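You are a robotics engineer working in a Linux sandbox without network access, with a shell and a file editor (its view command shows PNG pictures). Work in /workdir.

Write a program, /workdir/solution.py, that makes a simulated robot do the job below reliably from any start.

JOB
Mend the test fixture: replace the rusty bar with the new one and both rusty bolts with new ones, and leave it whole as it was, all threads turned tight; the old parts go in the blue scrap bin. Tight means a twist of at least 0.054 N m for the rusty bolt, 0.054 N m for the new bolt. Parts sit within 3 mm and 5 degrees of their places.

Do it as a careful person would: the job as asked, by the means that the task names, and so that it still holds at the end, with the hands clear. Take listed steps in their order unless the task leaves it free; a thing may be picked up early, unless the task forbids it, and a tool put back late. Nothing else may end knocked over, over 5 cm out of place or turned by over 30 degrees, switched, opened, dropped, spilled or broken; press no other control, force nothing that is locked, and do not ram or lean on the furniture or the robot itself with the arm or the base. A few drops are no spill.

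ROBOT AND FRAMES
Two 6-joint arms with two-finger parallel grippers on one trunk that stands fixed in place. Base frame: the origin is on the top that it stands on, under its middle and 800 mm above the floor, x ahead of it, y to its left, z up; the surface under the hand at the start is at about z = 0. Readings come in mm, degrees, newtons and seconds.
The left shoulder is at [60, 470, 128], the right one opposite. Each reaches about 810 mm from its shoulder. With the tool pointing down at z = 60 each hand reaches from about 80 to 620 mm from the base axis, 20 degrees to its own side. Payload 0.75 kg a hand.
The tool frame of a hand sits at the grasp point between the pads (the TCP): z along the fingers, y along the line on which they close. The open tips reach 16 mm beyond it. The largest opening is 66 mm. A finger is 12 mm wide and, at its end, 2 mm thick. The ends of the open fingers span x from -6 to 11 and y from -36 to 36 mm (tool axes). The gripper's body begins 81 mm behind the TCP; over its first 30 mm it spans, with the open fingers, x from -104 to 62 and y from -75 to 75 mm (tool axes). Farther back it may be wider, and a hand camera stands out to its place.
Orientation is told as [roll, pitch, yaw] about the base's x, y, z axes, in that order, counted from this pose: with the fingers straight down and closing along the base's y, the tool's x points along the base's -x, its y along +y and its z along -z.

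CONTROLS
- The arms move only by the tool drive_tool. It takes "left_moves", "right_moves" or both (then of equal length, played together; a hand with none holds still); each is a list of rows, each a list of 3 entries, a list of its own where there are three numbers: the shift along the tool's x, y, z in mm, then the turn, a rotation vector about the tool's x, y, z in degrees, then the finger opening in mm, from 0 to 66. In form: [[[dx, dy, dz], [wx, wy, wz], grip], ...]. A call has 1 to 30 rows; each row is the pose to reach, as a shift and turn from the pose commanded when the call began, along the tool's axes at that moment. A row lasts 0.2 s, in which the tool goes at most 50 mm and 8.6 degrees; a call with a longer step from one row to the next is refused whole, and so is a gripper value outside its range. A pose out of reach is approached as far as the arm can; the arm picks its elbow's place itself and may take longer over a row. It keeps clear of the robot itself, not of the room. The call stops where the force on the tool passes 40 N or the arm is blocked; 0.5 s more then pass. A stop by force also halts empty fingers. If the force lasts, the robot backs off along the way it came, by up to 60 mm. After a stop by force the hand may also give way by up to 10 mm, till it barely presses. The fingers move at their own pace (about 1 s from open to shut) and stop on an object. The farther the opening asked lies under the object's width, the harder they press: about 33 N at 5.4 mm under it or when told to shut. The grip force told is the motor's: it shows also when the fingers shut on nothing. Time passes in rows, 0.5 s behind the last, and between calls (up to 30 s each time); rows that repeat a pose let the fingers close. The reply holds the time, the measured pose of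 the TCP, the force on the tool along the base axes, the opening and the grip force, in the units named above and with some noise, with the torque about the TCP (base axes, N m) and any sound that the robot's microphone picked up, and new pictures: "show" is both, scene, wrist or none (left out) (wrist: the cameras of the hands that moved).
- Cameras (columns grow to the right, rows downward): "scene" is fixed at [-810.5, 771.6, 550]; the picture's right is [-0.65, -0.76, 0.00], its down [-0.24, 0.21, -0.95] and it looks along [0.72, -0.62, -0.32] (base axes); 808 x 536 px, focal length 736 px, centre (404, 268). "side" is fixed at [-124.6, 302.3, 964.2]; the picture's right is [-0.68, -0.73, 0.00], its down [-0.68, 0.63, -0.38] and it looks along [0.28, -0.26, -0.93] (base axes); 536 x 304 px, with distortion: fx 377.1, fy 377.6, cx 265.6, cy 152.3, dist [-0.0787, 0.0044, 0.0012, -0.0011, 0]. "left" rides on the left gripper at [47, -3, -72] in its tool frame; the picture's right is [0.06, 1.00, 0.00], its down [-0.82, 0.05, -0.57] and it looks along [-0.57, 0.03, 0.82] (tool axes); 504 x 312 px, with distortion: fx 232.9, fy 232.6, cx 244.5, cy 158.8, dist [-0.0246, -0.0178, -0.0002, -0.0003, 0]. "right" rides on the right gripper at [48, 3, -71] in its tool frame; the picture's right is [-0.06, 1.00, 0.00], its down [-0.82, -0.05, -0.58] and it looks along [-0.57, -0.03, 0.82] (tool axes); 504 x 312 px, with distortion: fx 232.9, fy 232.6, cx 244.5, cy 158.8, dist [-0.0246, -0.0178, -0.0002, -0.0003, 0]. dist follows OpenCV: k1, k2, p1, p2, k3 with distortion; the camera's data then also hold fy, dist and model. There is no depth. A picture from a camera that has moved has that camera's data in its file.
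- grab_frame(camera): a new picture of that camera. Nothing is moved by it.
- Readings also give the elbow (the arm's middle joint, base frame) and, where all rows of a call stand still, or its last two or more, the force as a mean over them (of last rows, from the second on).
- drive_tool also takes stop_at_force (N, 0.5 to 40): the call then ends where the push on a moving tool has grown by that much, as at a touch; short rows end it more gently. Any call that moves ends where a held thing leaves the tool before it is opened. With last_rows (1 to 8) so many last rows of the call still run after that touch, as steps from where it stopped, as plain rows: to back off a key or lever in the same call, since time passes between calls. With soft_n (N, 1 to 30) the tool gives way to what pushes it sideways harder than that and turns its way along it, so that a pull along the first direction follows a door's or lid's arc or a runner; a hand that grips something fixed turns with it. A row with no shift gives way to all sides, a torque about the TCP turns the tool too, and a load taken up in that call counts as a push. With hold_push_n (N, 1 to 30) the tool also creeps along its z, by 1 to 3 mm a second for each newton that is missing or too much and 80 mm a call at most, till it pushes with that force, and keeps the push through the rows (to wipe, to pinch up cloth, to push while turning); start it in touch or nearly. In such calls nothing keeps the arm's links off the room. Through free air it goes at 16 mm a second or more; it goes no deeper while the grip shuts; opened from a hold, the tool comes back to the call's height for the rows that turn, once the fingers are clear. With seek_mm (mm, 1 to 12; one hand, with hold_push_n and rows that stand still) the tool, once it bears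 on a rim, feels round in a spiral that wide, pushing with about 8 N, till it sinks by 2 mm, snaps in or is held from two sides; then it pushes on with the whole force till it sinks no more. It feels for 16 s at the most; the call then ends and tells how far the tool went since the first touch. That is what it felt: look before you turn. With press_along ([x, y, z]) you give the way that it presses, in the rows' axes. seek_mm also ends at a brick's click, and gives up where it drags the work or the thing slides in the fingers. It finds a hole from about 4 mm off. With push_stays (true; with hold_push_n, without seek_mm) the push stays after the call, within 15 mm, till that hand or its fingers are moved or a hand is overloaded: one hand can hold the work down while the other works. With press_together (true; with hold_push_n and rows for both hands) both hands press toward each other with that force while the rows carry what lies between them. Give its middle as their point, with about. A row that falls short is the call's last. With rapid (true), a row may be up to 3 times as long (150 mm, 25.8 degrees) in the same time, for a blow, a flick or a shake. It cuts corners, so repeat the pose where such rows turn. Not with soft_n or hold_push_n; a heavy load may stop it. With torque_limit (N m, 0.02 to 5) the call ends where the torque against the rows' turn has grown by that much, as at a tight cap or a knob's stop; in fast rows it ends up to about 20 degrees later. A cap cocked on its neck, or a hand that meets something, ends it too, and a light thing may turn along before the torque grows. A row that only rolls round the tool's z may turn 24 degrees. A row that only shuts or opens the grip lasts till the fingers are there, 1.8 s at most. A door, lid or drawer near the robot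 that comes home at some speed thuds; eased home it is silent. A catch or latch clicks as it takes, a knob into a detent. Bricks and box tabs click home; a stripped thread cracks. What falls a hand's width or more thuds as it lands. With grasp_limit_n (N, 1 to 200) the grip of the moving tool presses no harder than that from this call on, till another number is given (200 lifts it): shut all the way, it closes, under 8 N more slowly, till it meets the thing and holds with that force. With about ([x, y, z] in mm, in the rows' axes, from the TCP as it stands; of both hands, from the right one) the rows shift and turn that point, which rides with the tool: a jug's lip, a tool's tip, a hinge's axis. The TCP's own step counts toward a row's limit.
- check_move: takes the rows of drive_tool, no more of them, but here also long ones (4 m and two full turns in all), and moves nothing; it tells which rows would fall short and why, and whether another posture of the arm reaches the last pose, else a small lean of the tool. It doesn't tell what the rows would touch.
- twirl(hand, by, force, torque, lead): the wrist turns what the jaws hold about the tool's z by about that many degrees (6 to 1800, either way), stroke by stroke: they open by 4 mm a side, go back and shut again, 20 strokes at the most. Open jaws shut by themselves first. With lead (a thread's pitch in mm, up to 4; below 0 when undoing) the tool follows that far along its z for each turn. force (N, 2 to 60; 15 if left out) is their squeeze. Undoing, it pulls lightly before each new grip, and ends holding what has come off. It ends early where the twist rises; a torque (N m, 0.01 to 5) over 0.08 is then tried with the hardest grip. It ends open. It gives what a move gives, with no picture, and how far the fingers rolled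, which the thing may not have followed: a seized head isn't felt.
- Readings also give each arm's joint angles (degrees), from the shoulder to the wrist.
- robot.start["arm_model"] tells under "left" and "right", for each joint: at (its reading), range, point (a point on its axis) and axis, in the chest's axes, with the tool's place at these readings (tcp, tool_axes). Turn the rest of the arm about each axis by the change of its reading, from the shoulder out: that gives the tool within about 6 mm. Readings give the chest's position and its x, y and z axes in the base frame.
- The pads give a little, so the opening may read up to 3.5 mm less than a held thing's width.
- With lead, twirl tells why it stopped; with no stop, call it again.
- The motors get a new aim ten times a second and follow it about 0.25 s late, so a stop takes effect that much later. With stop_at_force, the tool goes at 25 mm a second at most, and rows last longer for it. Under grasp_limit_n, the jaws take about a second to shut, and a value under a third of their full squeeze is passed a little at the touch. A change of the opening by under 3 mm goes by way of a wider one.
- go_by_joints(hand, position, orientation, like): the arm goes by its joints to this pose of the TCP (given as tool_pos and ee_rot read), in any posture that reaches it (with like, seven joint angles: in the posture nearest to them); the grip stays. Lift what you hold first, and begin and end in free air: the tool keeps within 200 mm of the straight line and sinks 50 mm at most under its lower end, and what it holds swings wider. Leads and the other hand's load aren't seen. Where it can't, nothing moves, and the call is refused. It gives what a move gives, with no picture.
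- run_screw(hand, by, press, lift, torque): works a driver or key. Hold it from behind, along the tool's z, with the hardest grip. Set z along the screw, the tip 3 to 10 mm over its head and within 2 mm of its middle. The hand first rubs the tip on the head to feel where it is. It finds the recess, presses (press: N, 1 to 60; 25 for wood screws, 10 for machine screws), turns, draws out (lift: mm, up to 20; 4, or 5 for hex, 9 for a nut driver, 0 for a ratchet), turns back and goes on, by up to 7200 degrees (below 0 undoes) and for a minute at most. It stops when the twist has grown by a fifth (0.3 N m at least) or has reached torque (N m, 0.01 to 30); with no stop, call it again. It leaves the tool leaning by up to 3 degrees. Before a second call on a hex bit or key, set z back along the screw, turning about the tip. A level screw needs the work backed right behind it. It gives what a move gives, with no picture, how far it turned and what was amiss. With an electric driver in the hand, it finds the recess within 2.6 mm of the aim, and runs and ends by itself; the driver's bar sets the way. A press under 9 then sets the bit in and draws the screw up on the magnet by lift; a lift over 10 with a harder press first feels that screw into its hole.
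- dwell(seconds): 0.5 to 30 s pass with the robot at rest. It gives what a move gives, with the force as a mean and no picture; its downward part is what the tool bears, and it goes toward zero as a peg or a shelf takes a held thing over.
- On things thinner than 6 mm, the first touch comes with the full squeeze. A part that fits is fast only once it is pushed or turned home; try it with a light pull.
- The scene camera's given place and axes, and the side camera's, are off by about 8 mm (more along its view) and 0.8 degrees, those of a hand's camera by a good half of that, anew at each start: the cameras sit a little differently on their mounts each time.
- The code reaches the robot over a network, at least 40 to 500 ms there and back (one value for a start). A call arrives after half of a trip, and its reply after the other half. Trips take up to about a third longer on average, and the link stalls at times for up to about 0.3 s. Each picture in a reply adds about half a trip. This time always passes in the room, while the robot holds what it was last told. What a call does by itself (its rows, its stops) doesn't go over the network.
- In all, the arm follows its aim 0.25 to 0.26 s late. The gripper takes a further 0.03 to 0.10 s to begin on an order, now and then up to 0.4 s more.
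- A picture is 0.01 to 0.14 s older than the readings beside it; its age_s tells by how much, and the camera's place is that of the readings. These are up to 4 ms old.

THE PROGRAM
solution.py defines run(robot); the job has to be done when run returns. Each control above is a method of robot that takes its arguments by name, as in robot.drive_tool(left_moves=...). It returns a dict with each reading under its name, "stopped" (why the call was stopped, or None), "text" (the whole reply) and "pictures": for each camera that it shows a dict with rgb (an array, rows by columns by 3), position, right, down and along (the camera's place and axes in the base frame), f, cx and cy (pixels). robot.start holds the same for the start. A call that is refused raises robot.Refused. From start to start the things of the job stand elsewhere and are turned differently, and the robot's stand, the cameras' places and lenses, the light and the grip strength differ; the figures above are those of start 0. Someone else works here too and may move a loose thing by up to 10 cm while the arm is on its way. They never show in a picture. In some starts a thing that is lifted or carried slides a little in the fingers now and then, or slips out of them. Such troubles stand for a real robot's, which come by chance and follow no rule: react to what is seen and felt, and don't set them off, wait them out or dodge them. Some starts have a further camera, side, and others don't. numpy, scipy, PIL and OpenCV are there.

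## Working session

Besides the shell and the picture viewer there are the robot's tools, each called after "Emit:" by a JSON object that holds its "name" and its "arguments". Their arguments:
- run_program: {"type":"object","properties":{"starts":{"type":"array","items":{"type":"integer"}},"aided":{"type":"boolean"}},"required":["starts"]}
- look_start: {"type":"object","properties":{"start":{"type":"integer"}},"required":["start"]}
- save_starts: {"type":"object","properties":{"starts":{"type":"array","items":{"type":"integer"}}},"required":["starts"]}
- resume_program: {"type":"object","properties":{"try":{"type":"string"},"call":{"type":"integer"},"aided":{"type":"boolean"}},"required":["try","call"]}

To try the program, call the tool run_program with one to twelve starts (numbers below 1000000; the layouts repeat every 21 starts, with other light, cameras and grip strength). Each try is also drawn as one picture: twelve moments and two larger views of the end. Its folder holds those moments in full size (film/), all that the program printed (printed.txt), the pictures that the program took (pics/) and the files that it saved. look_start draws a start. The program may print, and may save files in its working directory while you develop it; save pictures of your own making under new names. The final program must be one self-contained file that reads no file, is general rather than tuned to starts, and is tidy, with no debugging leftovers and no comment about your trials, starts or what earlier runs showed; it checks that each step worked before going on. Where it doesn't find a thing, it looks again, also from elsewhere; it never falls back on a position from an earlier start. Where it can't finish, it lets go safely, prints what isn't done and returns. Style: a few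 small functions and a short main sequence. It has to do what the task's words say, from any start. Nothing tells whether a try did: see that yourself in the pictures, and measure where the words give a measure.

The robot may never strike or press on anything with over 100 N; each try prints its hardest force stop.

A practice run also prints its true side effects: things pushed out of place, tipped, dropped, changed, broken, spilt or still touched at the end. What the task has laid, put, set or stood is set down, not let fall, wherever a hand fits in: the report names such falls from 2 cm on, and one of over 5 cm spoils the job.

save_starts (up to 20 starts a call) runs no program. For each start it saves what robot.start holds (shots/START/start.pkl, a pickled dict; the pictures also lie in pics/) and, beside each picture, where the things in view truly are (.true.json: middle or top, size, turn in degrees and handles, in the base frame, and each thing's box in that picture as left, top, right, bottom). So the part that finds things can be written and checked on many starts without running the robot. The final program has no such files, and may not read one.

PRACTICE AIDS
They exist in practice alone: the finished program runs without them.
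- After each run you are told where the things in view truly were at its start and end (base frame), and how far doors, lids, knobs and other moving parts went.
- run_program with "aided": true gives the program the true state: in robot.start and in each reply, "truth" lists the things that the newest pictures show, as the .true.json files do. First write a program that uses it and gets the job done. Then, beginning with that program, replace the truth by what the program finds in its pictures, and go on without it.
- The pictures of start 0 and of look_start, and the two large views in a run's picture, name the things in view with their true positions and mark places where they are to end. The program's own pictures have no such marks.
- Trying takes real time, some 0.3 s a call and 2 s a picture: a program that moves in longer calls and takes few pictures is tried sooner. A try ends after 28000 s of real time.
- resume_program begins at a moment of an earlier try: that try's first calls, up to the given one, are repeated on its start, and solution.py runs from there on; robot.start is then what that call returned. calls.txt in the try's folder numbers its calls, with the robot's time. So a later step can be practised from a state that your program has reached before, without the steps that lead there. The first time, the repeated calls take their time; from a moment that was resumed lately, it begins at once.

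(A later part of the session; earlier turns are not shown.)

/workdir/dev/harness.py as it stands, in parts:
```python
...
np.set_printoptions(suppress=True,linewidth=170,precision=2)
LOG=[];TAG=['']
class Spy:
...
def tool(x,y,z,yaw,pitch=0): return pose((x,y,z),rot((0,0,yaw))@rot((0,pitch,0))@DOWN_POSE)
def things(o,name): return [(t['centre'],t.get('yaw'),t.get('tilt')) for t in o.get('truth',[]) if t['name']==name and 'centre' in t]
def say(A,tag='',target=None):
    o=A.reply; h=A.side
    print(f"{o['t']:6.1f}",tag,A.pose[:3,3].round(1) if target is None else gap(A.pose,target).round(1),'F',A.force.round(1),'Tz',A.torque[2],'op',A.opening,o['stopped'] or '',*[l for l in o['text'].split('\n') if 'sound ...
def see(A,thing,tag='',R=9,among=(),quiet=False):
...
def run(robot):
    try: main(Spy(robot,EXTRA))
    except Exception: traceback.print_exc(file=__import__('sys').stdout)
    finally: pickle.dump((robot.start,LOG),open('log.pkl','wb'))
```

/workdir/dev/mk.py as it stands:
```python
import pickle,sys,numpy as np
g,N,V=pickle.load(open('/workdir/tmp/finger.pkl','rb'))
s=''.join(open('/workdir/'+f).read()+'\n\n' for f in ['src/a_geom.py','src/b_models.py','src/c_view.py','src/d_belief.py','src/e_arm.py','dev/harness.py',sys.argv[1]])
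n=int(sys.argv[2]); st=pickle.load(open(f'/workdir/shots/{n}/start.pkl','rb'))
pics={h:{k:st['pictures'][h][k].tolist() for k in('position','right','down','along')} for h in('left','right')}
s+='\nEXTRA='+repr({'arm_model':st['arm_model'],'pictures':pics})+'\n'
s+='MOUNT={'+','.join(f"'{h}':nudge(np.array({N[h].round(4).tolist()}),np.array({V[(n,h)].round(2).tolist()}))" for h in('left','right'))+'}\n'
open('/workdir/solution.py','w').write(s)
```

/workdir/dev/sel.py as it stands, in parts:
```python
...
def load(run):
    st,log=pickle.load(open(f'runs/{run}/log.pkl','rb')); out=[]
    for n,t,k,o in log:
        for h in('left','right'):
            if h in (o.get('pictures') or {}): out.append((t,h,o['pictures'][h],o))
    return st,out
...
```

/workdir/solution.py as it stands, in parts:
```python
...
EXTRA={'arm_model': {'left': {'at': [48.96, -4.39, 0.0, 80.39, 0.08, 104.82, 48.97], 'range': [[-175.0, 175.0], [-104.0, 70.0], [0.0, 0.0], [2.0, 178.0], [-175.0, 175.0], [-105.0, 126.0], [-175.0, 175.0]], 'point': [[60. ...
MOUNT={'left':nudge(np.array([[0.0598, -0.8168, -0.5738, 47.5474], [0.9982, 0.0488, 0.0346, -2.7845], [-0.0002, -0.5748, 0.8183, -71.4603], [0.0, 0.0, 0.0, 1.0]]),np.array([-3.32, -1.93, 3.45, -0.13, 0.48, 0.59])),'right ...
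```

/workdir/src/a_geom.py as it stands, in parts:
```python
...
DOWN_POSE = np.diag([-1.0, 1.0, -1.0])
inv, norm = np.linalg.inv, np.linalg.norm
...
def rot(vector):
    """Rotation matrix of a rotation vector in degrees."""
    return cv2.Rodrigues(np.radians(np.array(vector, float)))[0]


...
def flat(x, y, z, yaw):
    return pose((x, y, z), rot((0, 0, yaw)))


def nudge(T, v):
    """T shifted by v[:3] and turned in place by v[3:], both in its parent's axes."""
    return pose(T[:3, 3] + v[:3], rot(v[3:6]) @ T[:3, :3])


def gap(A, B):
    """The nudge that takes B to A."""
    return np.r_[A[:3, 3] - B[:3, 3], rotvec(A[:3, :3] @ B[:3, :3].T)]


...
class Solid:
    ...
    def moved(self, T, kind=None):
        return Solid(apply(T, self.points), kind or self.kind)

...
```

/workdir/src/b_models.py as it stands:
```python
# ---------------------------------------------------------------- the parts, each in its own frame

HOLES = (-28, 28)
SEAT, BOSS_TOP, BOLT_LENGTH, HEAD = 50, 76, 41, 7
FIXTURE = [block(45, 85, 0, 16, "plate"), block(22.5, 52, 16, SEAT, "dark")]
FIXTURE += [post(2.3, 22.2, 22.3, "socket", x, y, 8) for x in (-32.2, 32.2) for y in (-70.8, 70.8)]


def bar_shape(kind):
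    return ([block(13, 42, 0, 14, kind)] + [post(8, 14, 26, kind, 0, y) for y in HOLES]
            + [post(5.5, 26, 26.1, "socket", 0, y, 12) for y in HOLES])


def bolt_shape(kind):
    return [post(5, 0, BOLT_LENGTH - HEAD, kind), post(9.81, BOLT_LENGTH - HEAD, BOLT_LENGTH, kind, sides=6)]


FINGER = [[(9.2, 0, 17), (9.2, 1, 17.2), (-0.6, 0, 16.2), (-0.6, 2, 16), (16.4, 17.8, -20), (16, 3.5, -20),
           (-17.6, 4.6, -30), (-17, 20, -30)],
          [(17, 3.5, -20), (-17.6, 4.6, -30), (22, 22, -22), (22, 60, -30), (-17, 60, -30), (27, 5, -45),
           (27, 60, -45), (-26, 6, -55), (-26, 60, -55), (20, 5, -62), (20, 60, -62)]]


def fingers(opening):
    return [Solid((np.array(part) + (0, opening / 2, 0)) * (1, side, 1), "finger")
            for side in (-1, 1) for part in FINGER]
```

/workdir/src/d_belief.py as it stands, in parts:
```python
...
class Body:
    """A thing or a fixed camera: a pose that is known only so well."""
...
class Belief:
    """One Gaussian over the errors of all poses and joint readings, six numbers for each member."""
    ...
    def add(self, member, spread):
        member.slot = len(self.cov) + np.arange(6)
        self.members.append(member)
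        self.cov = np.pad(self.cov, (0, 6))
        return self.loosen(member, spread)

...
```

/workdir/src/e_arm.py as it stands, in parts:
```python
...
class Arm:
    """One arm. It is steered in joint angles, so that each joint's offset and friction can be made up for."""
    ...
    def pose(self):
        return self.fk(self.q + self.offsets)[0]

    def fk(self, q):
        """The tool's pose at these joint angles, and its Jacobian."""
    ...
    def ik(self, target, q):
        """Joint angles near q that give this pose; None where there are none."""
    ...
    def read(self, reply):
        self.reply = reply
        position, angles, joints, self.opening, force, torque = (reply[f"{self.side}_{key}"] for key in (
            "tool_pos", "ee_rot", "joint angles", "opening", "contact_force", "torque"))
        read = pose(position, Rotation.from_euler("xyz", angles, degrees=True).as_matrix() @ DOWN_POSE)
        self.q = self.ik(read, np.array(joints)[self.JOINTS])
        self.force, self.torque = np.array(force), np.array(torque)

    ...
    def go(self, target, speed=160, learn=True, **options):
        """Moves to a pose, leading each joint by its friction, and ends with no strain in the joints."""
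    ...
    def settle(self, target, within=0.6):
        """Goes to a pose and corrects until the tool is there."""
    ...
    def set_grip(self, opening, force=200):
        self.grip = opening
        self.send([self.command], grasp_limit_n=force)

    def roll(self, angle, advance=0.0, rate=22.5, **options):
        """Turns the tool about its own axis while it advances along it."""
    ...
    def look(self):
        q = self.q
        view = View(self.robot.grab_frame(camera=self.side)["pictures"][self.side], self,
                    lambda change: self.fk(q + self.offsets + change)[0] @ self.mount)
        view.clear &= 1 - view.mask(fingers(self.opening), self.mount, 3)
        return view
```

View /workdir/tmp/m.png

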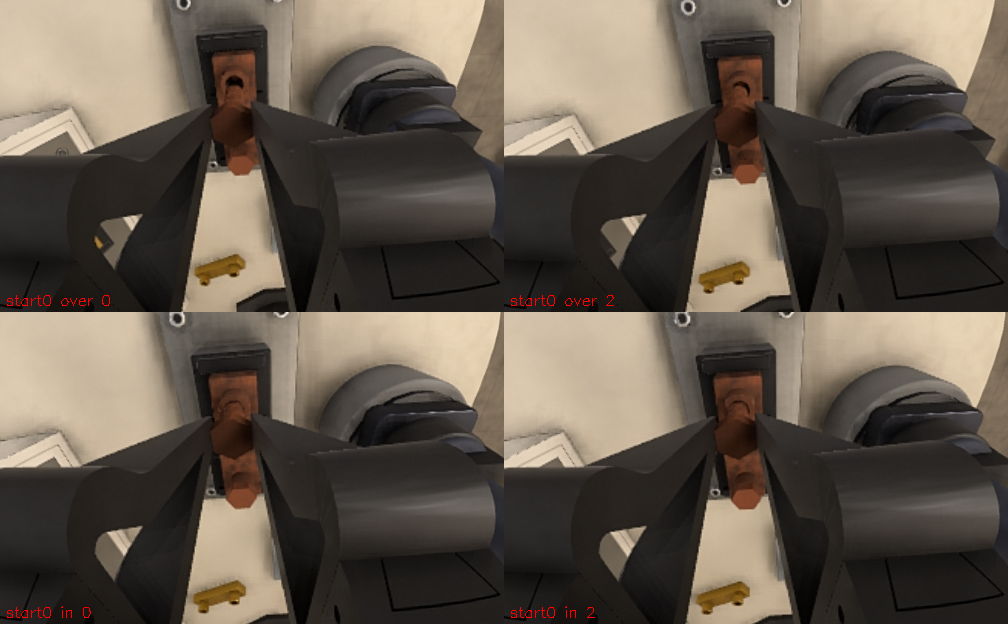

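```bash
cd /workdir && cat > dev/t8.py <<'EOF'
import sys,pickle
sys.path.insert(0,'/workdir')
exec(''.join(open('/workdir/src/'+f).read()+'\n' for f in ['a_geom.py','b_models.py','c_view.py','d_belief.py','e_arm.py']))
np.set_printoptions(suppress=True,linewidth=190,precision=2)
st,L=pickle.load(open(f'/workdir/runs/{sys.argv[1]}/log.pkl','rb')); h=sys.argv[2]
class Rb: start={**pickle.load(open('/workdir/shots/0/start.pkl','rb')),**{k:v for k,v in st.items() if k!='pictures'}}
A=Arm(Rb,h,Belief()); C=A.fk(A.q)[0]; n=0
for name,tag,k,o in L:
    if name!='drive_tool' or h+'_moves' not in k: continue
    rows=k[h+'_moves']; q0=A.q.copy(); A.read(o)
    if len(rows)>1: lead=A.ik(C@pose(rows[-2][0],rot(rows[-2][1])),A.q)
    else: lead=A.q
    C=C@pose(rows[-1][0],rot(rows[-1][1])); c=A.ik(C,A.q); n+=1
    if int(sys.argv[3])<=n<int(sys.argv[4]): print(f"{o['t']:6.1f}",'dq',' '.join(f'{x:6.2f}' for x in A.q-q0),' lag',' '.join(f'{x:5.2f}' for x in lead-A.q),' rest',' '.join(f'{x:5.2f}' for x in c-A.q), np.round(np.array(o[h+'_joint angles'])[A.JOINTS]-A.q,2)[[1,2,4]])
EOF
python3 dev/t8.py 009_start0 right 0 42
```

```text
 110.1 dq  -0.38  -6.31   4.46  -1.03   0.35  -4.49  lag  0.04  0.25  0.64 -0.11  0.15  0.14  rest  0.12  0.85  0.19  0.04 -0.02  0.31 [ 0.   -0.05  0.02]
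 112.1 dq   0.32   5.71  -4.13   1.10  -1.86   3.08  lag  0.21  1.44 -0.03  0.20 -0.08  0.28  rest  0.17  0.98  0.48  0.06  0.08  0.22 [-0.   -0.02 -0.02]
 113.9 dq   0.15   0.30   1.57   0.04  -1.27   0.31  lag  0.13  1.38  1.00  0.19 -0.25  0.26  rest  0.05  0.78  0.62  0.04 -0.12  0.15 [-0.1   0.11 -0.05]
 115.7 dq  -0.04   0.28   0.93   0.16  -0.69  -0.20  lag -0.05  1.59  0.84  0.09 -0.33  0.18  rest  0.03  0.85  0.31 -0.07 -0.15  0.29 [ 0.01  0.08 -0.06]
 117.2 dq  -0.07   0.14   0.24   0.02  -0.59  -0.09  lag -0.05  1.55  0.81 -0.02 -0.18  0.14  rest  0.04  0.67  0.31 -0.03  0.05  0.20 [-0.03  0.04  0.02]
 118.6 dq  -0.02   0.48  -0.69  -0.16   0.69   0.33  lag  0.19  1.31  0.25 -0.08 -0.08  0.15  rest  0.10  0.40  0.73  0.03 -0.25  0.10 [-0.01  0.13 -0.06]
 120.0 dq   0.08  -0.37   0.20  -0.15  -0.45   0.11  lag  0.17 -0.14  0.99  0.16  0.05  0.14  rest  0.05  0.71  0.65  0.16  0.15  0.12 [-0.04  0.12 -0.01]
 121.5 dq  -0.04   0.08   0.32   0.16   0.12  -0.08  lag -0.03  1.46  0.83  0.14  0.10  0.02  rest  0.08  0.68  0.41  0.03  0.09  0.03 [-0.02  0.   -0.03]
 123.5 dq   0.01   0.63   1.13   0.02  -1.87  -0.03  lag  0.07  1.45  0.99  0.02  0.02 -0.04  rest  0.07  0.63  0.61  0.02  0.07  0.01 [-0.05  0.07 -0.06]
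 125.7 dq  -0.02  -0.89  -1.70   0.11   2.40   0.00  lag  0.08 -0.04 -0.07 -0.09  0.30  0.10  rest  0.08  0.78  0.31 -0.09  0.24  0.10 [-0.06 -0.03  0.03]
 127.1 dq  -0.01   0.09  -0.03  -0.05   0.44  -0.08  lag  0.09  1.51  0.09 -0.15 -0.10  0.04  rest  0.09  0.69  0.45 -0.04 -0.14  0.09 [-0.05  0.   -0.01]
 128.9 dq   0.04   0.05   0.81  -0.17  -1.18  -0.04  lag  0.15  1.60  0.67 -0.03  0.15  0.15  rest  0.05  0.75  0.28  0.10  0.16  0.15 [-0.01 -0.    0.07]
 130.9 dq   0.02   0.64   1.08   0.02  -1.83   0.08  lag  0.03  1.58  0.83  0.21  0.12  0.13  rest  0.03  0.70  0.50  0.11  0.13  0.07 [ 0.05  0.02 -0.01]
 132.7 dq  -0.05  -0.95  -1.74   0.11   2.50  -0.13  lag  0.11  0.02 -0.07 -0.08  0.16  0.23  rest  0.11  0.90  0.26 -0.08  0.16  0.22 [-0.    0.05 -0.01]
 134.1 dq  -0.13   0.34  -0.11  -0.04   0.16  -0.12  lag -0.02  1.47  0.11 -0.06  0.09  0.14  rest  0.08  0.59  0.42  0.04  0.10  0.19 [-0.04  0.06 -0.07]
 136.0 dq  -0.01   0.03   0.61   0.00  -0.64  -0.03  lag  0.08  1.52  0.73  0.05 -0.05  0.29  rest  0.08  0.67  0.41  0.05 -0.02  0.27 [-0.07  0.05 -0.04]
 138.0 dq  -0.01   0.81   1.01   0.11  -1.81  -0.07  lag  0.09  1.27  1.09 -0.06 -0.21  0.46  rest  0.09  0.42  0.77 -0.06 -0.16  0.39 [-0.08  0.04 -0.02]
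 139.8 dq   0.03  -0.80  -1.93   0.02   2.43   0.08  lag  0.03 -0.13  0.14  0.01  0.27  0.11  rest  0.03  0.72  0.46  0.02  0.22  0.10 [ 0.02 -0.03  0.04]
 141.3 dq   0.08  -0.38   0.32  -0.01   0.16  -0.01  lag  0.33 -0.04  0.87 -0.16 -0.14  0.66  rest  0.24  0.81  0.57 -0.06 -0.15  0.59 [-0.    0.05 -0.02]
 143.2 dq   0.23   0.15   0.83  -0.22  -0.81   0.67  lag  0.19  1.67  0.71  0.02 -0.14  0.23  rest  0.04  0.87  0.33  0.14 -0.08  0.03 [-0.05  0.03 -0.01]
 144.6 dq   0.01   0.29  -0.12  -0.01  -0.06  -0.19  lag -0.06  1.55  0.03  0.06  0.04  0.27  rest  0.07  0.69  0.34  0.06  0.05  0.38 [ 0.06 -0.05  0.05]
 146.1 dq  -0.01   0.08  -0.28   0.01   0.10  -0.01  lag -0.06  0.65  0.15  0.04  0.17  0.21  rest  0.07  0.65  0.49  0.04  0.08  0.26 [-0.12  0.13 -0.05]
 147.5 dq  -0.00  -0.05   0.05   0.01  -0.10  -0.01  lag  0.07 -0.19  0.87  0.04 -0.02  0.26  rest  0.06  0.63  0.57  0.04  0.09  0.26 [-0.07  0.08 -0.04]
 148.9 dq  -0.07  -0.18   0.38   0.02  -0.40  -0.08  lag -0.00 -0.16  0.68  0.02  0.30  0.28  rest  0.13  0.71  0.33  0.03  0.39  0.33 [ 0.01 -0.    0.05]
 151.2 dq   0.01   0.49   1.25  -0.01  -1.54   0.08  lag  0.09  1.65  0.72  0.25  0.12  0.21  rest  0.09  0.78  0.39  0.16  0.14  0.21 [-0.08  0.15 -0.11]
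 153.0 dq  -0.01  -0.82  -1.80  -0.01   2.61   0.14  lag  0.11 -0.07  0.01  0.06  0.19  0.14  rest  0.10  0.79  0.33  0.07  0.18  0.14 [-0.07  0.05 -0.02]
 154.4 dq  -0.05   0.34  -0.22   0.07   0.19  -0.07  lag -0.09  1.59 -0.08  0.18  0.05 -0.01  rest  0.03  0.73  0.21  0.10  0.06  0.02 [-0.01  0.07 -0.01]
 156.1 dq  -0.13   0.05   0.58   0.03  -0.92  -0.25  lag -0.00  1.70  0.53  0.17  0.20  0.08  rest  0.14  0.83  0.13  0.07  0.20  0.22 [-0.05 -0.01  0.02]
 157.6 dq   0.16   0.10  -0.10  -0.01   0.10   0.16  lag  0.13  1.70 -0.16  0.08  0.15  0.23  rest  0.01  0.79  0.14  0.08  0.16  0.11 [-0.05 -0.01  0.02]
 159.0 dq  -0.03   0.14  -0.37  -0.03   0.52  -0.01  lag -0.08  1.64  0.03  0.10 -0.24  0.01  rest  0.01  0.72  0.37  0.10 -0.24  0.10 [ 0.   -0.04 -0.01]
 160.5 dq  -0.01   0.26  -0.15   0.00  -0.11  -0.01  lag -0.10  1.54 -0.01  0.07  0.12 -0.01  rest  0.01  0.63  0.29  0.06  0.13  0.11 [-0.06  0.01  0.01]
 161.9 dq  -0.22  -0.27  -0.04   0.12   0.13  -0.35  lag  0.10 -0.01  0.33 -0.06  0.01  0.32  rest  0.22  0.86  0.33 -0.05  0.00  0.44 [ 0.01  0.05 -0.02]
 164.2 dq   0.18   0.08   0.90  -0.08  -2.19   0.15  lag  0.15  1.93  1.50 -0.03 -0.28  0.33  rest  0.09  1.12  1.20  0.07 -0.28  0.31 [-0.07  0.05 -0.03]
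 166.0 dq  -0.02  -0.64  -2.02  -0.00   2.56  -0.07  lag  0.12 -0.09  0.03  0.06  0.10  0.31  rest  0.12  0.73  0.34  0.06  0.09  0.31 [-0.03  0.07 -0.09]
 167.4 dq  -0.00  -0.20   1.46   0.13  -0.44  -0.04  lag  0.02  0.03  0.70 -0.07  0.07  0.41  rest  0.07  0.85  0.40 -0.06  0.07  0.39 [-0.03  0.01 -0.04]
 169.1 dq   0.02   0.38   0.53  -0.04  -0.52   0.42  lag -0.01  1.45  0.84 -0.12 -0.12  0.08  rest  0.05  0.67  0.49 -0.02 -0.11  0.01 [-0.01  0.08 -0.12]
 170.6 dq  -0.01  -0.02   0.01   0.02  -0.19  -0.02  lag -0.07 -0.03  0.84  0.01  0.16  0.14  rest  0.01  0.71  0.44  0.02  0.16  0.14 [-0.09  0.07 -0.03]
 172.2 dq  -0.10  -0.07   0.23   0.03  -0.47  -0.12  lag -0.02 -0.12  0.83  0.00  0.32  0.20  rest  0.08  0.64  0.41  0.00  0.37  0.22 [-0.03 -0.07  0.04]
 173.7 dq  -0.02  -0.11   0.08  -0.00   0.03  -0.02  lag  0.10 -0.27  1.03  0.03  0.10  0.23  rest  0.10  0.52  0.61  0.03  0.09  0.23 [-0.02  0.05 -0.1 ]
 175.1 dq   0.00  -0.28   0.25  -0.00   0.03   0.00  lag  0.19 -0.12  0.92  0.03  0.07  0.23  rest  0.10  0.74  0.43  0.03  0.06  0.23 [-0.04  0.   -0.03]
 177.1 dq   0.03   0.36   0.45  -0.05  -1.21  -0.28  lag  0.25  2.03  1.48 -0.16 -0.20  0.34  rest  0.14  1.21  0.98 -0.04 -0.17  0.36 [ 0.    0.06 -0.02]
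```

```bash
cd /workdir && cat > dev/e6.py <<'EOF'
def main(robot):
    B=Belief(); robot.start['pictures']=EXTRA['pictures']; R=Arm(robot,'right',B); R.mount=MOUNT['right']; R.grip=0
    R.command+=np.array([.08,.75,.42,0,0,.15]); R.friction[1]=.78
    F=B.add(Body(flat(120,-20,0,0),FIXTURE+[s.moved(flat(0,0,SEAT,0)) for s in bar_shape('rust')[:-1]]+[bolt_shape('rust')[1].moved(flat(0,28,42,0))]),[3,3,.3,.1,.1,1])
    bolt=lambda:[s.moved(inv(F.pose)@R.pose@pose((0,0,48),DOWN_POSE),'hidden') for s in bolt_shape('rust')]
    over=lambda z,yaw=90:F.pose@tool(0,-28,z,yaw)
    R.go(tool(120,-75,160,90)); see(R,F,'fix',among=bolt(),quiet=True)
    R.go(over(140)); see(R,F,'fix',among=bolt(),quiet=True)
    R.go(over(133)); R.settle(over(129)); R.go(over(118),speed=15,learn=False); say(R,'in',over(118))
    R.go(over(101),speed=25,learn=False); say(R,'in',over(101))
    R.set_grip(30); R.look(); print(things(LOG[-1][3],'rusty bolt'))
    R.go(over(100,120))
    for i in range(14):
        R.set_grip(0,15); op=R.opening
        stop=R.roll(180,.75*(i<10),torque_limit=.1); say(R,f'stroke {i} {op}')
        R.look(); print('    ',things(LOG[-1][3],'rusty bolt')[1:],R.reply['right_ee_rot'][2])
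        if stop: break
        R.set_grip(30); R.roll(-180)
    print(R.reply['text'])
    for lim in (.1,.15,.2,.3,.4,.6,.8):
        R.set_grip(30); R.roll(-60 if R.reply['right_ee_rot'][2]<40 else -.1); R.set_grip(0,15 if lim<.2 else 200); op=R.opening
        R.roll(30,0,rate=2,torque_limit=lim); say(R,f'lim {lim} {op}')
        R.look(); print('    ',things(LOG[-1][3],'rusty bolt')[1:],R.reply['right_ee_rot'][2],things(LOG[-1][3],'test fixture'))
    R.set_grip(30)
EOF
python3 dev/mk.py dev/e6.py 0 && python3 -c "import solution"
```

```text
(no output)
```

Emit:
{"name": "resume_program", "arguments": {"try": "007_start0", "call": 65, "aided": true}}

```text
start 0: the program ran to its end; ended at 281 s after 114 calls; force stops 0; side effects: none; picture: runs/010_start0/film.png
truly, at the start (base frame, mm): new bar middle [176.0, 276.0, 13.0], turned -154.0 degrees; new bolt middle [202.0, 59.0, 20.0], turned 3.0 degrees; new bolt middle [45.0, 290.0, 20.0], turned 25.0 degrees; rusty bar middle [120.0, -20.0, 63.0], turned -90.0 degrees; rusty bolt middle [120.0, 8.0, 63.0], turned -90.0 degrees; rusty bolt middle [120.0, -48.0, 63.0], turned -90.0 degrees; blue scrap bin top [55.0, -216.0, 3.0], turned -123.0 degrees; fixture leaflet middle [364.0, 201.0, 133.0], turned -86.0 degrees; test fixture middle [120.0, -20.0, 27.0], turned -90.0 degrees; vise release button middle [515.0, -23.0, 48.0], slid to -0.0 (shut 0.0, open 6.0); parts bin middle [432.0, -161.0, 38.0], turned -92.0 degrees; vise jaw middle [564.0, 46.0, 33.0], slid to 61.6 (shut 0.0, open 97.0); test block middle [563.0, 91.0, 43.0], turned -90.0 degrees; vise handle middle [564.0, -136.0, 47.0], turned to 0.0 degrees (shut 0.0, open 360.0); blue scrap bin middle [55.0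, -216.0, 38.0], turned -123.0 degrees; spares board middle [37.0, 173.0, 12.0], turned -88.0 degrees
truly, at the end (base frame, mm): new bar middle [176.0, 276.0, 13.0], turned -154.0 degrees; new bolt middle [202.0, 59.0, 20.0], turned 3.0 degrees; new bolt middle [45.0, 290.0, 20.0], turned 25.0 degrees; rusty bar middle [120.0, -20.0, 63.0], turned -90.0 degrees; rusty bolt middle [120.0, 7.0, 63.0], turned -90.0 degrees; rusty bolt middle [120.0, -49.0, 64.0], turned 99.0 degrees; blue scrap bin top [55.0, -216.0, 3.0], turned -123.0 degrees; test fixture middle [120.0, -21.0, 27.0], turned -90.0 degrees; blue scrap bin middle [55.0, -216.0, 38.0], turned -123.0 degrees; fixture leaflet middle [364.0, 201.0, 133.0], turned -86.0 degrees; spares board middle [37.0, 173.0, 12.0], turned -88.0 degrees; parts bin middle [432.0, -161.0, 38.0], turned -92.0 degrees; vise release button middle [515.0, -23.0, 48.0], slid to -0.0 (shut 0.0, open 6.0); test block middle [563.0, 91.0, 43.0], turned -90.0 degrees; vise jaw middle [564.0, 46.0, 33.0], slid to 61.6 (shut 0.0, open 97.0)
truly, parts that move: vise release button slides from 0 (shut) to 6 (open) mm: -0 at the start, -0 to -0 on the way, -0 at the end; vise jaw slides from 0 (shut) to 97 (open) mm: 61.6 at the start, 61.6 to 61.6 on the way, 61.6 at the end; vise handle turns from 0 (shut) to 360 (open) degrees: 0 at the start, 0 to 0 on the way, 0 at the end
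5.0], 89.0, 0)] -62.6
 201.6 stroke 9 0.0 [120.8 -47.1 101.6] F [0.2 2.5 2.3] Tz 0.01 op 0.0 
     [([120.0, -49.0, 65.0], 78.0, 0)] -62.5
 209.2 stroke 10 16.2 [120.9 -50.2  99.2] F [-0.8 -4.4 -0.6] Tz 0.03 op 16.2 
     [([120.0, -49.0, 65.0], -89.0, 0)] -62.6
 217.4 stroke 11 16.4 [119.6 -48.3  99.4] F [-0.5 -1.5 -0.2] Tz 0.05 op 16.4 
     [([120.0, -49.0, 64.0], 92.0, 0)] -62.0
 224.5 stroke 12 16.3 [121.2 -48.1  99.8] F [0.4 3.5 1.5] Tz 0.0 op 0.0 stopped in row 5 (right hand): the held thing left the tool; the commanded pose is now the measured one
     [([120.0, -49.0, 64.0], 31.0, 0)] 51.1
t: 224.5
left_tool_pos: [273.2, 224.8, 304.6]
left_ee_rot: [0.6, 0.4, 0.0]
left_contact_force: [-0.4, 0.2, -0.4]
left_torque: [0.0, -0.03, -0.02]
left_opening: 65.9
left_grasp_force: 0.0
left_joint angles: [49.0, -4.4, 0.0, 80.3, -0.1, 104.8, 49.0]
left_elbow: [82.1, 442.9, 432.3]
right_tool_pos: [119.1, -48.5, 98.6]
right_ee_rot: [1.3, -0.4, 51.1]
right_contact_force: [0.4, 3.5, 1.5]
right_torque: [-0.15, -0.01, 0.0]
right_opening: 0.0
right_grasp_force: 26.0
right_joint angles: [81.6, 16.0, 0.0, 93.9, 1.0, 69.2, 30.0]
right_elbow: [81.9, -331.1, 401.1]
right joints allow a turn about the tool's z of: [140.0, -200.0]
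chest position: [-0.2, -0.1, 128.0]
chest axes: [[1.0, 0.0, 0.0], [0.0, 1.0, 0.0], [0.0, 0.0, 1.0]]
stopped in row 5 (right hand): the held thing left the tool; the commanded pose is now the measured one
 233.8 lim 0.1 0.1 [121.7 -48.9 100.1] F [-0.9 -5.  -1.2] Tz 0.05 op 0.1 
     [([120.0, -49.0, 64.0], 47.0, 0)] 21.5 [([120.0, -21.0, 27.0], -90.0, 0)]
 242.3 lim 0.15 0.1 [121.9 -48.6 100.2] F [0.1 0.3 0.8] Tz 0.01 op 0.1 
     [([120.0, -49.0, 64.0], 47.0, 0)] 51.3 [([120.0, -21.0, 27.0], -90.0, 0)]
 249.6 lim 0.2 0.1 [121.9 -48.6 100.1] F [ 0.5 -0.8  0.5] Tz 0.0 op 0.1 
     [([120.0, -49.0, 64.0], 45.0, 0)] 21.7 [([120.0, -21.0, 27.0], -90.0, 0)]
 257.1 lim 0.3 0.0 [121.3 -48.3 100. ] F [0.6 4.2 1.3] Tz 0.04 op 0.0 
     [([120.0, -49.0, 64.0], 56.0, 0)] 52.0 [([120.0, -21.0, 27.0], -90.0, 0)]
 264.2 lim 0.4 0.0 [122.3 -48.8 100. ] F [0.1 2.9 1.7] Tz -0.02 op 0.0 
     [([120.0, -49.0, 64.0], 68.0, 0)] 21.8 [([120.0, -21.0, 27.0], -90.0, 0)]
 272.3 lim 0.6 0.1 [121.1 -48.3  99.8] F [ 0.2 -0.3  0.8] Tz 0.03 op 0.1 
     [([120.0, -49.0, 64.0], 85.0, 0)] 52.0 [([120.0, -21.0, 27.0], -90.0, 0)]
 279.5 lim 0.8 0.0 [121.6 -48.8  99.8] F [ 0.7 -1.9  0.8] Tz -0.02 op 0.0 
     [([120.0, -49.0, 64.0], 84.0, 0)] 22.0 [([120.0, -21.0, 27.0], -90.0, 0)]
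```

```bash
cd /workdir && head -24 runs/010_start0/printed.txt | cut -c1-150; python3 dev/t8.py 010_start0 right 6 24
```

```text
 123.5 in [ 0.8  0.4  2.   0.2 -0.1  0.2] F [ 0.1 -0.7 -3. ] Tz 0.01 op 16.3 
 125.5 in [ 0.4  0.8  2.   0.  -0.1  0.3] F [-0.2  0.4 -3. ] Tz 0.0 op 16.3 
[([120.0, 7.0, 63.0], -90.0, 0), ([120.0, -49.0, 70.0], -119.0, 0)]
 132.8 stroke 0 18.6 [120.8 -49.9  99.7] F [ 0.6  0.9 -1.9] Tz 0.02 op 18.6 
     [([120.0, -49.0, 70.0], 62.0, 0)] -62.6
 140.0 stroke 1 18.6 [121.  -50.3 100.1] F [ 1.4  2.5 -0.1] Tz 0.08 op 18.6 
     [([120.0, -49.0, 69.0], -117.0, 0)] -62.3
 147.1 stroke 2 18.4 [121.2 -50.3 100.5] F [0.  0.3 0.1] Tz 0.0 op 18.4 
     [([120.0, -49.0, 68.0], 64.0, 0)] -62.6
 154.5 stroke 3 18.3 [122.5 -52.6 100.6] F [ 0.7 -2.8  3.2] Tz 0.02 op 16.5 
     [([120.0, -49.0, 68.0], -90.0, 0)] -62.7
 161.8 stroke 4 16.4 [121.2 -50.2 100.8] F [ 0.5 -0.3 -0.1] Tz 0.03 op 16.3 
     [([120.0, -49.0, 67.0], 90.0, 0)] -62.6
 169.7 stroke 5 16.2 [120.  -48.7 101.4] F [-0.4 -0.8  0.4] Tz 0.0 op 16.2 
     [([120.0, -49.0, 66.0], -89.0, 0)] -62.3
 177.5 stroke 6 16.4 [121.5 -51.9 101.3] F [-0.5 -7.7  7.2] Tz -0.01 op 14.4 
     [([120.0, -49.0, 65.0], 90.0, 0)] -62.7
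 185.2 stroke 7 0.0 [120.2 -48.4 101.8] F [-0.3 -1.3 -1.1] Tz 0.05 op 0.0 
     [([120.0, -49.0, 65.0], 89.0, 0)] -62.4
 193.1 stroke 8 0.1 [120.5 -47.4 101.9] F [0.  1.4 1.9] Tz 0.01 op 0.1 
     [([120.0, -49.0, 65.0], 89.0, 0)] -62.6
 201.6 stroke 9 0.0 [120.8 -47.1 101.6] F [0.2 2.5 2.3] Tz 0.01 op 0.0 
     [([120.0, -49.0, 65.0], 78.0, 0)] -62.5
 209.2 stroke 10 16.2 [120.9 -50.2  99.2] F [-0.8 -4.4 -0.6] Tz 0.03 op 16.2 
 118.4 dq  -0.10   0.31   0.10   0.08  -0.20   0.07  lag -0.00  1.62  0.65  0.12  0.05  0.21  rest  0.13  0.42 -0.03 -0.01  0.09  0.06 [-0.02 -0.01 -0.02]
 119.8 dq   0.16   0.25  -0.70  -0.08   0.24  -0.02  lag  0.11  1.51 -0.00 -0.05 -0.12 -0.08  rest  0.00  0.31  0.66  0.06 -0.13  0.06 [ 0.03 -0.01 -0.06]
 121.2 dq  -0.01   0.03   0.58   0.06  -0.21  -0.03  lag -0.10  1.55  0.75  0.10  0.02 -0.06  rest -0.02  0.35  0.22  0.00  0.02  0.09 [-0.    0.01 -0.05]
 123.5 dq  -0.14   0.58   1.28  -0.10  -1.77  -0.24  lag -0.01  1.59  0.90  0.01 -0.11  0.34  rest  0.10  0.39  0.34  0.10 -0.11  0.34 [-0.09  0.13 -0.08]
 125.5 dq   0.06   1.15   1.70  -0.01  -2.65   0.02  lag  0.15  1.42  1.14  0.19 -0.40  0.46  rest  0.05  0.22  0.58  0.10 -0.39  0.32 [-0.03  0.12 -0.03]
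 126.6 dq  -0.15  -0.01   0.01   0.04  -0.40  -0.08  lag  0.00  0.00  0.00  0.00  0.00  0.00  rest  0.20  0.23  0.58  0.06  0.01  0.40 [-0.03  0.12 -0.13]
 129.2 dq   0.10   0.17   0.58  -0.10  -0.18 -29.87  lag  0.21  1.32  0.67  0.14  0.01  0.14  rest  0.10  0.12  0.11  0.14  0.01  0.28 [-0.1   0.04 -0.05]
 130.6 dq  -0.07  -0.06   0.01  -0.02  -0.09   0.14  lag  0.00  0.00  0.00  0.00  0.00  0.00  rest  0.17  0.18  0.10  0.16  0.10  0.14 [-0.03  0.03  0.05]
 132.8 dq   0.03  -0.02  -0.05   0.11  -0.08 179.59  lag  0.14  0.24  0.23  0.12  0.00 -21.98  rest  0.14  0.24  0.24  0.10 -0.03  0.53 [-0.01  0.07 -0.08]
 134.1 dq  -0.00  -0.03  -0.00  -0.09  -0.03   0.23  lag  0.00  0.00  0.00  0.00  0.00  0.00  rest  0.14  0.27  0.24  0.19  0.01  0.30 [ 0.02  0.08 -0.04]
 136.3 dq   0.03  -0.01  -0.07   0.07  -0.02 -179.60  lag  0.11  0.29  0.29  0.08  0.11 22.41  rest  0.11  0.29  0.29  0.07  0.10 -0.09 [-0.07  0.04 -0.02]
 137.8 dq  -0.03  -0.02  -0.03   0.02   0.19  -0.04  lag  0.00  0.00  0.00  0.00  0.00  0.00  rest  0.15  0.31  0.33  0.04 -0.09 -0.05 [-0.06  0.08 -0.01]
 140.0 dq  -0.03  -0.04   0.15  -0.01  -0.10 179.08  lag  0.17  0.37  0.26  0.12 -0.17 -21.65  rest  0.17  0.38  0.27  0.11 -0.20  0.86 [-0.02  0.02 -0.02]
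 141.2 dq   0.15  -0.03   0.02  -0.17  -0.12   1.01  lag  0.00  0.00  0.00  0.00  0.00  0.00  rest  0.02  0.41  0.25  0.28 -0.08 -0.15 [0.01 0.   0.01]
 143.4 dq  -0.03  -0.02  -0.09   0.16   0.07 -179.68  lag  0.05  0.44  0.32  0.08 -0.06 22.04  rest  0.05  0.44  0.32  0.07 -0.07 -0.45 [-0.07  0.09 -0.07]
 144.8 dq  -0.05   0.02  -0.07   0.00   0.06  -0.55  lag  0.00  0.00  0.00  0.00  0.00  0.00  rest  0.10  0.42  0.40  0.07 -0.13  0.10 [-0.09  0.16 -0.13]
 147.1 dq  -0.10   0.00   0.10   0.02   0.06 179.50  lag  0.20  0.44  0.39  0.12 -0.36 -21.92  rest  0.20  0.45  0.40  0.11 -0.39  0.58 [-0.1   0.07  0.02]
 148.3 dq   0.10  -0.09   0.05  -0.05  -0.25   0.32  lag  0.00  0.00  0.00  0.00  0.00  0.00  rest  0.10  0.54  0.34  0.15 -0.14  0.27 [-0.01  0.02 -0.04]
```

```bash
cd /workdir && python3 - <<'EOF'
s=open('dev/e6.py').read()
s=s.replace("R.command+=","R.command-=")
a=s.index("    R.go(over(100,120))")
s=s[:a]+'''    R.go(over(92.5,120))
    def centre(yaw):
        e=gap(over(92.5,yaw),R.pose)
        if norm(e[:3])>1: R.go(nudge(R.pose,e*[1,1,1,0,0,0]))
    for i in range(14):
        centre(120); R.set_grip(0,15); op=R.opening; p=R.pose[:3,3].round(1)
        stop=R.roll(180,0,torque_limit=.1); say(R,f'stroke {i} {op} {p}')
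        if i>7: R.look(); print('    ',things(LOG[-1][3],'rusty bolt')[1:],R.reply['right_ee_rot'][2])
        if stop: break
        R.set_grip(30); R.roll(-180)
    for lim in (.1,.15,.2,.3,.4,.6,.8):
        if R.reply['right_ee_rot'][2]<0: R.set_grip(30); R.roll(-120); centre(0)
        R.set_grip(0,15 if lim<.2 else 200); op=R.opening
        R.roll(30,0,rate=2,torque_limit=lim); say(R,f'lim {lim} {op}')
        R.look(); print('    ',things(LOG[-1][3],'rusty bolt')[1:],R.reply['right_ee_rot'][2],things(LOG[-1][3],'test fixture'))
    R.set_grip(30)
'''
open('dev/e6.py','w').write(s)
s=open('dev/harness.py').read()
s=s.replace("    finally: pickle.dump((robot.start,LOG),open('log.pkl','wb'))","    finally: pickle.dump((robot.start,LOG),open('log.pkl','wb')); open('out.txt','w').write(OUT.getvalue())")
s=s.replace("LOG=[];TAG=['']","import io,builtins\nOUT=io.StringIO()\ndef print(*a,**k): builtins.print(*a,file=OUT)\nLOG=[];TAG=['']")
s=s.replace("traceback.print_exc(file=__import__('sys').stdout)","traceback.print_exc(file=OUT)")
s=s.replace("o['stopped'] or '',","(o['stopped'] or '')[:90],")
open('dev/harness.py','w').write(s)
EOF
python3 dev/mk.py dev/e6.py 0 && python3 -c "import solution"
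```

```text
(no output)
```

Emit:
{"name": "resume_program", "arguments": {"try": "007_start0", "call": 65, "aided": true}}

```text
start 0: the program ran to its end; ended at 253 s after 89 calls; force stops 0; side effects: none; picture: runs/011_start0/film.png
truly, at the start (base frame, mm): new bar middle [176.0, 276.0, 13.0], turned -154.0 degrees; new bolt middle [202.0, 59.0, 20.0], turned 3.0 degrees; new bolt middle [45.0, 290.0, 20.0], turned 25.0 degrees; rusty bar middle [120.0, -20.0, 63.0], turned -90.0 degrees; rusty bolt middle [120.0, 8.0, 63.0], turned -90.0 degrees; rusty bolt middle [120.0, -48.0, 63.0], turned -90.0 degrees; blue scrap bin top [55.0, -216.0, 3.0], turned -123.0 degrees; fixture leaflet middle [364.0, 201.0, 133.0], turned -86.0 degrees; test fixture middle [120.0, -20.0, 27.0], turned -90.0 degrees; vise release button middle [515.0, -23.0, 48.0], slid to -0.0 (shut 0.0, open 6.0); parts bin middle [432.0, -161.0, 38.0], turned -92.0 degrees; vise jaw middle [564.0, 46.0, 33.0], slid to 61.6 (shut 0.0, open 97.0); test block middle [563.0, 91.0, 43.0], turned -90.0 degrees; vise handle middle [564.0, -136.0, 47.0], turned to 0.0 degrees (shut 0.0, open 360.0); blue scrap bin middle [55.0, -216.0, 38.0], turned -123.0 degrees; spares board middle [37.0, 173.0, 12.0], turned -88.0 degrees
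truly, at the end (base frame, mm): new bar middle [176.0, 276.0, 13.0], turned -154.0 degrees; new bolt middle [202.0, 59.0, 20.0], turned 3.0 degrees; new bolt middle [45.0, 290.0, 20.0], turned 25.0 degrees; rusty bar middle [120.0, -20.0, 63.0], turned -90.0 degrees; rusty bolt middle [120.0, 7.0, 63.0], turned -90.0 degrees; rusty bolt middle [120.0, -49.0, 63.0], turned 162.0 degrees; blue scrap bin top [55.0, -216.0, 3.0], turned -123.0 degrees; test fixture middle [120.0, -21.0, 27.0], turned -90.0 degrees; blue scrap bin middle [55.0, -216.0, 38.0], turned -123.0 degrees; fixture leaflet middle [364.0, 201.0, 133.0], turned -86.0 degrees; spares board middle [37.0, 173.0, 12.0], turned -88.0 degrees; parts bin middle [432.0, -161.0, 38.0], turned -92.0 degrees; vise release button middle [515.0, -23.0, 48.0], slid to -0.0 (shut 0.0, open 6.0); test block middle [563.0, 91.0, 43.0], turned -90.0 degrees; vise jaw middle [564.0, 46.0, 33.0], slid to 61.6 (shut 0.0, open 97.0)
truly, parts that move: vise release button slides from 0 (shut) to 6 (open) mm: -0 at the start, -0 to -0 on the way, -0 at the end; vise jaw slides from 0 (shut) to 97 (open) mm: 61.6 at the start, 61.6 to 61.6 on the way, 61.6 at the end; vise handle turns from 0 (shut) to 360 (open) degrees: 0 at the start, 0 to 0 on the way, 0 at the end
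```

```bash
cd /workdir && cat $(ls -d runs/* | tail -1)/out.txt | cut -c1-200
```

```text
 123.1 in [-0.3  0.3  0.3 -0.1 -0.   0.1] F [-0.8 -1.1 -1.4] Tz -0.01 op 16.3 
 125.2 in [ 1.  -0.   0.4  0.   0.2 -0.3] F [-0.5 -0.8 -3.3] Tz 0.0 op 16.3 
[([120.0, 7.0, 63.0], -90.0, 0), ([120.0, -49.0, 70.0], -120.0, 0)]
 133.8 stroke 0 18.2 [120.5 -49.5  92. ] [121.  -49.6  92. ] F [ 1.3  1.9 -0.1] Tz 0.02 op 18.2 
 140.8 stroke 1 18.5 [120.9 -49.4  92.5] [121.1 -49.8  92.1] F [0.5 4.4 0.3] Tz 0.03 op 18.5 
 148.5 stroke 2 18.2 [121.  -49.5  92.3] [121.1 -49.9  91.9] F [0.6 3.5 1.8] Tz 0.02 op 18.1 
 155.6 stroke 3 18.1 [120.9 -49.7  92.2] [120.8 -49.6  91.8] F [0.2 0.9 0.6] Tz 0.02 op 18.2 
 163.1 stroke 4 18.1 [120.7 -49.5  92.2] [120.9 -49.8  91.7] F [0.  1.5 0.7] Tz 0.03 op 18.1 
 173.6 stroke 5 17.9 [121.3 -49.8  93.3] [121.1 -49.3  92.8] F [2.2 4.3 1.6] Tz 0.04 op 17.9 
 182.2 stroke 6 18.4 [121.  -49.7  93.3] [121.  -49.8  92.8] F [0.8 2.  0.8] Tz 0.07 op 18.3 
 189.3 stroke 7 16.4 [121.3 -50.2  93. ] [120.8 -49.2  92.5] F [ 1.   4.4 -0.2] Tz 0.12 op 16.4 
 196.7 stroke 8 16.1 [120.7 -49.8  93. ] [120.8 -49.8  92.6] F [ 0.9  1.6 -0.2] Tz 0.04 op 16.1 
     [([120.0, -49.0, 64.0], 29.0, 0)] -64.0
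 205.6 stroke 9 16.2 [120.5 -49.4  92.9] [120.8 -49.8  92.4] F [ 1.1 -1.2 -0.7] Tz 0.02 op 16.2 
     [([120.0, -49.0, 63.0], -151.0, 0)] -64.2
 212.3 stroke 10 16.3 [121.  -50.1  92.9] [118.8 -52.7  92.9] F [-1.9 -5.1  5.8] Tz -0.03 op 17.5 stopped in row 5 (right hand): the torque grew by the amount asked; the commanded pose is 
     [([120.0, -49.0, 63.0], -179.0, 0)] 55.6
 220.2 lim 0.1 17.2 [115.4 -52.2  92.7] F [-2.  -5.1  1.3] Tz 0.06 op 15.5 
     [([120.0, -49.0, 63.0], 165.0, 0)] 27.0 [([120.0, -21.0, 27.0], -90.0, 0)]
 224.1 lim 0.15 15.5 [113.  -51.8  92.7] F [-0.3 -0.2  1.4] Tz 0.05 op 14.2 stopped in row 10 (right hand): the torque grew by the amount asked; the commanded pose is
     [([120.0, -49.0, 63.0], 162.0, 0)] 10.6 [([120.0, -21.0, 27.0], -90.0, 0)]
 226.9 lim 0.2 13.7 [112.7 -52.3  92.7] F [ 0.1 -1.2  1.5] Tz 0.09 op 13.4 stopped in row 4 (right hand): the torque grew by the amount asked; the commanded pose is 
     [([120.0, -49.0, 63.0], 162.0, 0)] 10.9 [([120.0, -21.0, 27.0], -90.0, 0)]
 231.9 lim 0.3 13.3 [107.4 -51.8  93.2] F [-1.9 -2.8  0.3] Tz 0.07 op 0.1 
     [([120.0, -49.0, 63.0], 162.0, 0)] -18.3 [([120.0, -21.0, 27.0], -90.0, 0)]
 242.0 lim 0.4 18.4 [120.7 -50.7  90.9] F [1.2 3.1 1.8] Tz 0.05 op 16.0 
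     [([120.0, -49.0, 63.0], 162.0, 0)] 70.3 [([120.0, -21.0, 27.0], -90.0, 0)]
 247.4 lim 0.6 16.0 [118.1 -52.8  91.2] F [-1.  -5.3  0.8] Tz 0.48 op 16.8 
     [([120.0, -49.0, 63.0], 162.0, 0)] 43.2 [([120.0, -21.0, 27.0], -90.0, 0)]
 252.0 lim 0.8 16.8 [112.4 -52.2  91.3] F [-1.2 -2.2  7.2] Tz 0.44 op 13.3 
     [([120.0, -49.0, 63.0], 162.0, 0)] 13.4 [([120.0, -21.0, 27.0], -90.0, 0)]
```

```bash
cd /workdir && grep -n "205\.\|206\.\|207\." runs/011_start0/calls.txt | head; cat > dev/e7.py <<'EOF'
def main(robot):
    B=Belief(); robot.start['pictures']=EXTRA['pictures']; R=Arm(robot,'right',B); R.mount=MOUNT['right']; R.grip=0
    R.friction[1]=.78; R.set_grip(30); R.roll(-150)
    F=B.add(Body(flat(120,-20,0,0),FIXTURE+[s.moved(flat(0,0,SEAT,0)) for s in bar_shape('rust')[:3]]+[bolt_shape('rust')[1].moved(flat(0,28,42,0))]),[3,3,.3,.1,.1,1])
    hid=[bolt_shape('hidden')[1].moved(flat(0,-28,42,0))]
    over=lambda z,yaw=90:F.pose@tool(0,-28,z,yaw)@pose((-4,0,0))
    R.go(over(130)); see(R,F,'fix',among=hid); R.go(over(105)); see(R,F,'fix',among=hid)
    R.settle(over(93.5,119)); R.set_grip(0,15); say(R,'gripped',over(93.5,119))
    for i in range(1,19):
        R.go(over(93.5,119-4*i),learn=False); say(R,f'{4*i}',over(93.5,119-4*i))
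        R.look(); print('    ',things(LOG[-1][3],'rusty bolt')[1:],things(LOG[-1][3],'test fixture'))
    R.set_grip(30); R.look(); print('    ',things(LOG[-1][3],'rusty bolt')[1:])
    R.settle(over(93.5,75)); R.set_grip(0,15); say(R,'gripped',over(93.5,75))
    for i in range(1,13):
        R.go(over(93.5,75+6*i),learn=False); say(R,f'{-6*i}',over(93.5,75+6*i))
        R.look(); print('    ',things(LOG[-1][3],'rusty bolt')[1:])
    R.set_grip(30)
EOF
python3 dev/mk.py dev/e7.py 0 && python3 -c "import solution"
```

```text
123:123 205.6 s drive_tool
124:124 205.8 s grab_frame
125:125 206.9 s drive_tool
```

Emit:
{"name": "resume_program", "arguments": {"try": "011_start0", "call": 123, "aided": true}}

```text
start 0: the program ran to its end; ended at 284 s after 81 calls; force stops 0; side effects: none; picture: runs/012_start0/film.png
truly, at the start (base frame, mm): new bar middle [176.0, 276.0, 13.0], turned -154.0 degrees; new bolt middle [202.0, 59.0, 20.0], turned 3.0 degrees; new bolt middle [45.0, 290.0, 20.0], turned 25.0 degrees; rusty bar middle [120.0, -20.0, 63.0], turned -90.0 degrees; rusty bolt middle [120.0, 8.0, 63.0], turned -90.0 degrees; rusty bolt middle [120.0, -48.0, 63.0], turned -90.0 degrees; blue scrap bin top [55.0, -216.0, 3.0], turned -123.0 degrees; fixture leaflet middle [364.0, 201.0, 133.0], turned -86.0 degrees; test fixture middle [120.0, -20.0, 27.0], turned -90.0 degrees; vise release button middle [515.0, -23.0, 48.0], slid to -0.0 (shut 0.0, open 6.0); parts bin middle [432.0, -161.0, 38.0], turned -92.0 degrees; vise jaw middle [564.0, 46.0, 33.0], slid to 61.6 (shut 0.0, open 97.0); test block middle [563.0, 91.0, 43.0], turned -90.0 degrees; vise handle middle [564.0, -136.0, 47.0], turned to 0.0 degrees (shut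 0.0, open 360.0); blue scrap bin middle [55.0, -216.0, 38.0], turned -123.0 degrees; spares board middle [37.0, 173.0, 12.0], turned -88.0 degrees
truly, at the end (base frame, mm): new bar middle [176.0, 276.0, 13.0], turned -154.0 degrees; new bolt middle [202.0, 59.0, 20.0], turned 3.0 degrees; new bolt middle [45.0, 290.0, 20.0], turned 25.0 degrees; rusty bar middle [120.0, -20.0, 63.0], turned -90.0 degrees; rusty bolt middle [120.0, 7.0, 63.0], turned -90.0 degrees; rusty bolt middle [120.0, -49.0, 63.0], turned -125.0 degrees; blue scrap bin top [55.0, -216.0, 3.0], turned -123.0 degrees; test fixture middle [120.0, -21.0, 27.0], turned -90.0 degrees; blue scrap bin middle [55.0, -216.0, 38.0], turned -123.0 degrees; fixture leaflet middle [364.0, 201.0, 133.0], turned -86.0 degrees; spares board middle [37.0, 173.0, 12.0], turned -88.0 degrees; parts bin middle [432.0, -161.0, 38.0], turned -92.0 degrees; test block middle [563.0, 91.0, 43.0], turned -90.0 degrees; vise jaw middle [564.0, 46.0, 33.0], slid to 61.6 (shut 0.0, open 97.0)
truly, parts that move: vise release button slides from 0 (shut) to 6 (open) mm: -0 at the start, -0 to -0 on the way, -0 at the end; vise jaw slides from 0 (shut) to 97 (open) mm: 61.6 at the start, 61.6 to 61.6 on the way, 61.6 at the end; vise handle turns from 0 (shut) to 360 (open) degrees: 0 at the start, 0 to 0 on the way, 0 at the end
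```

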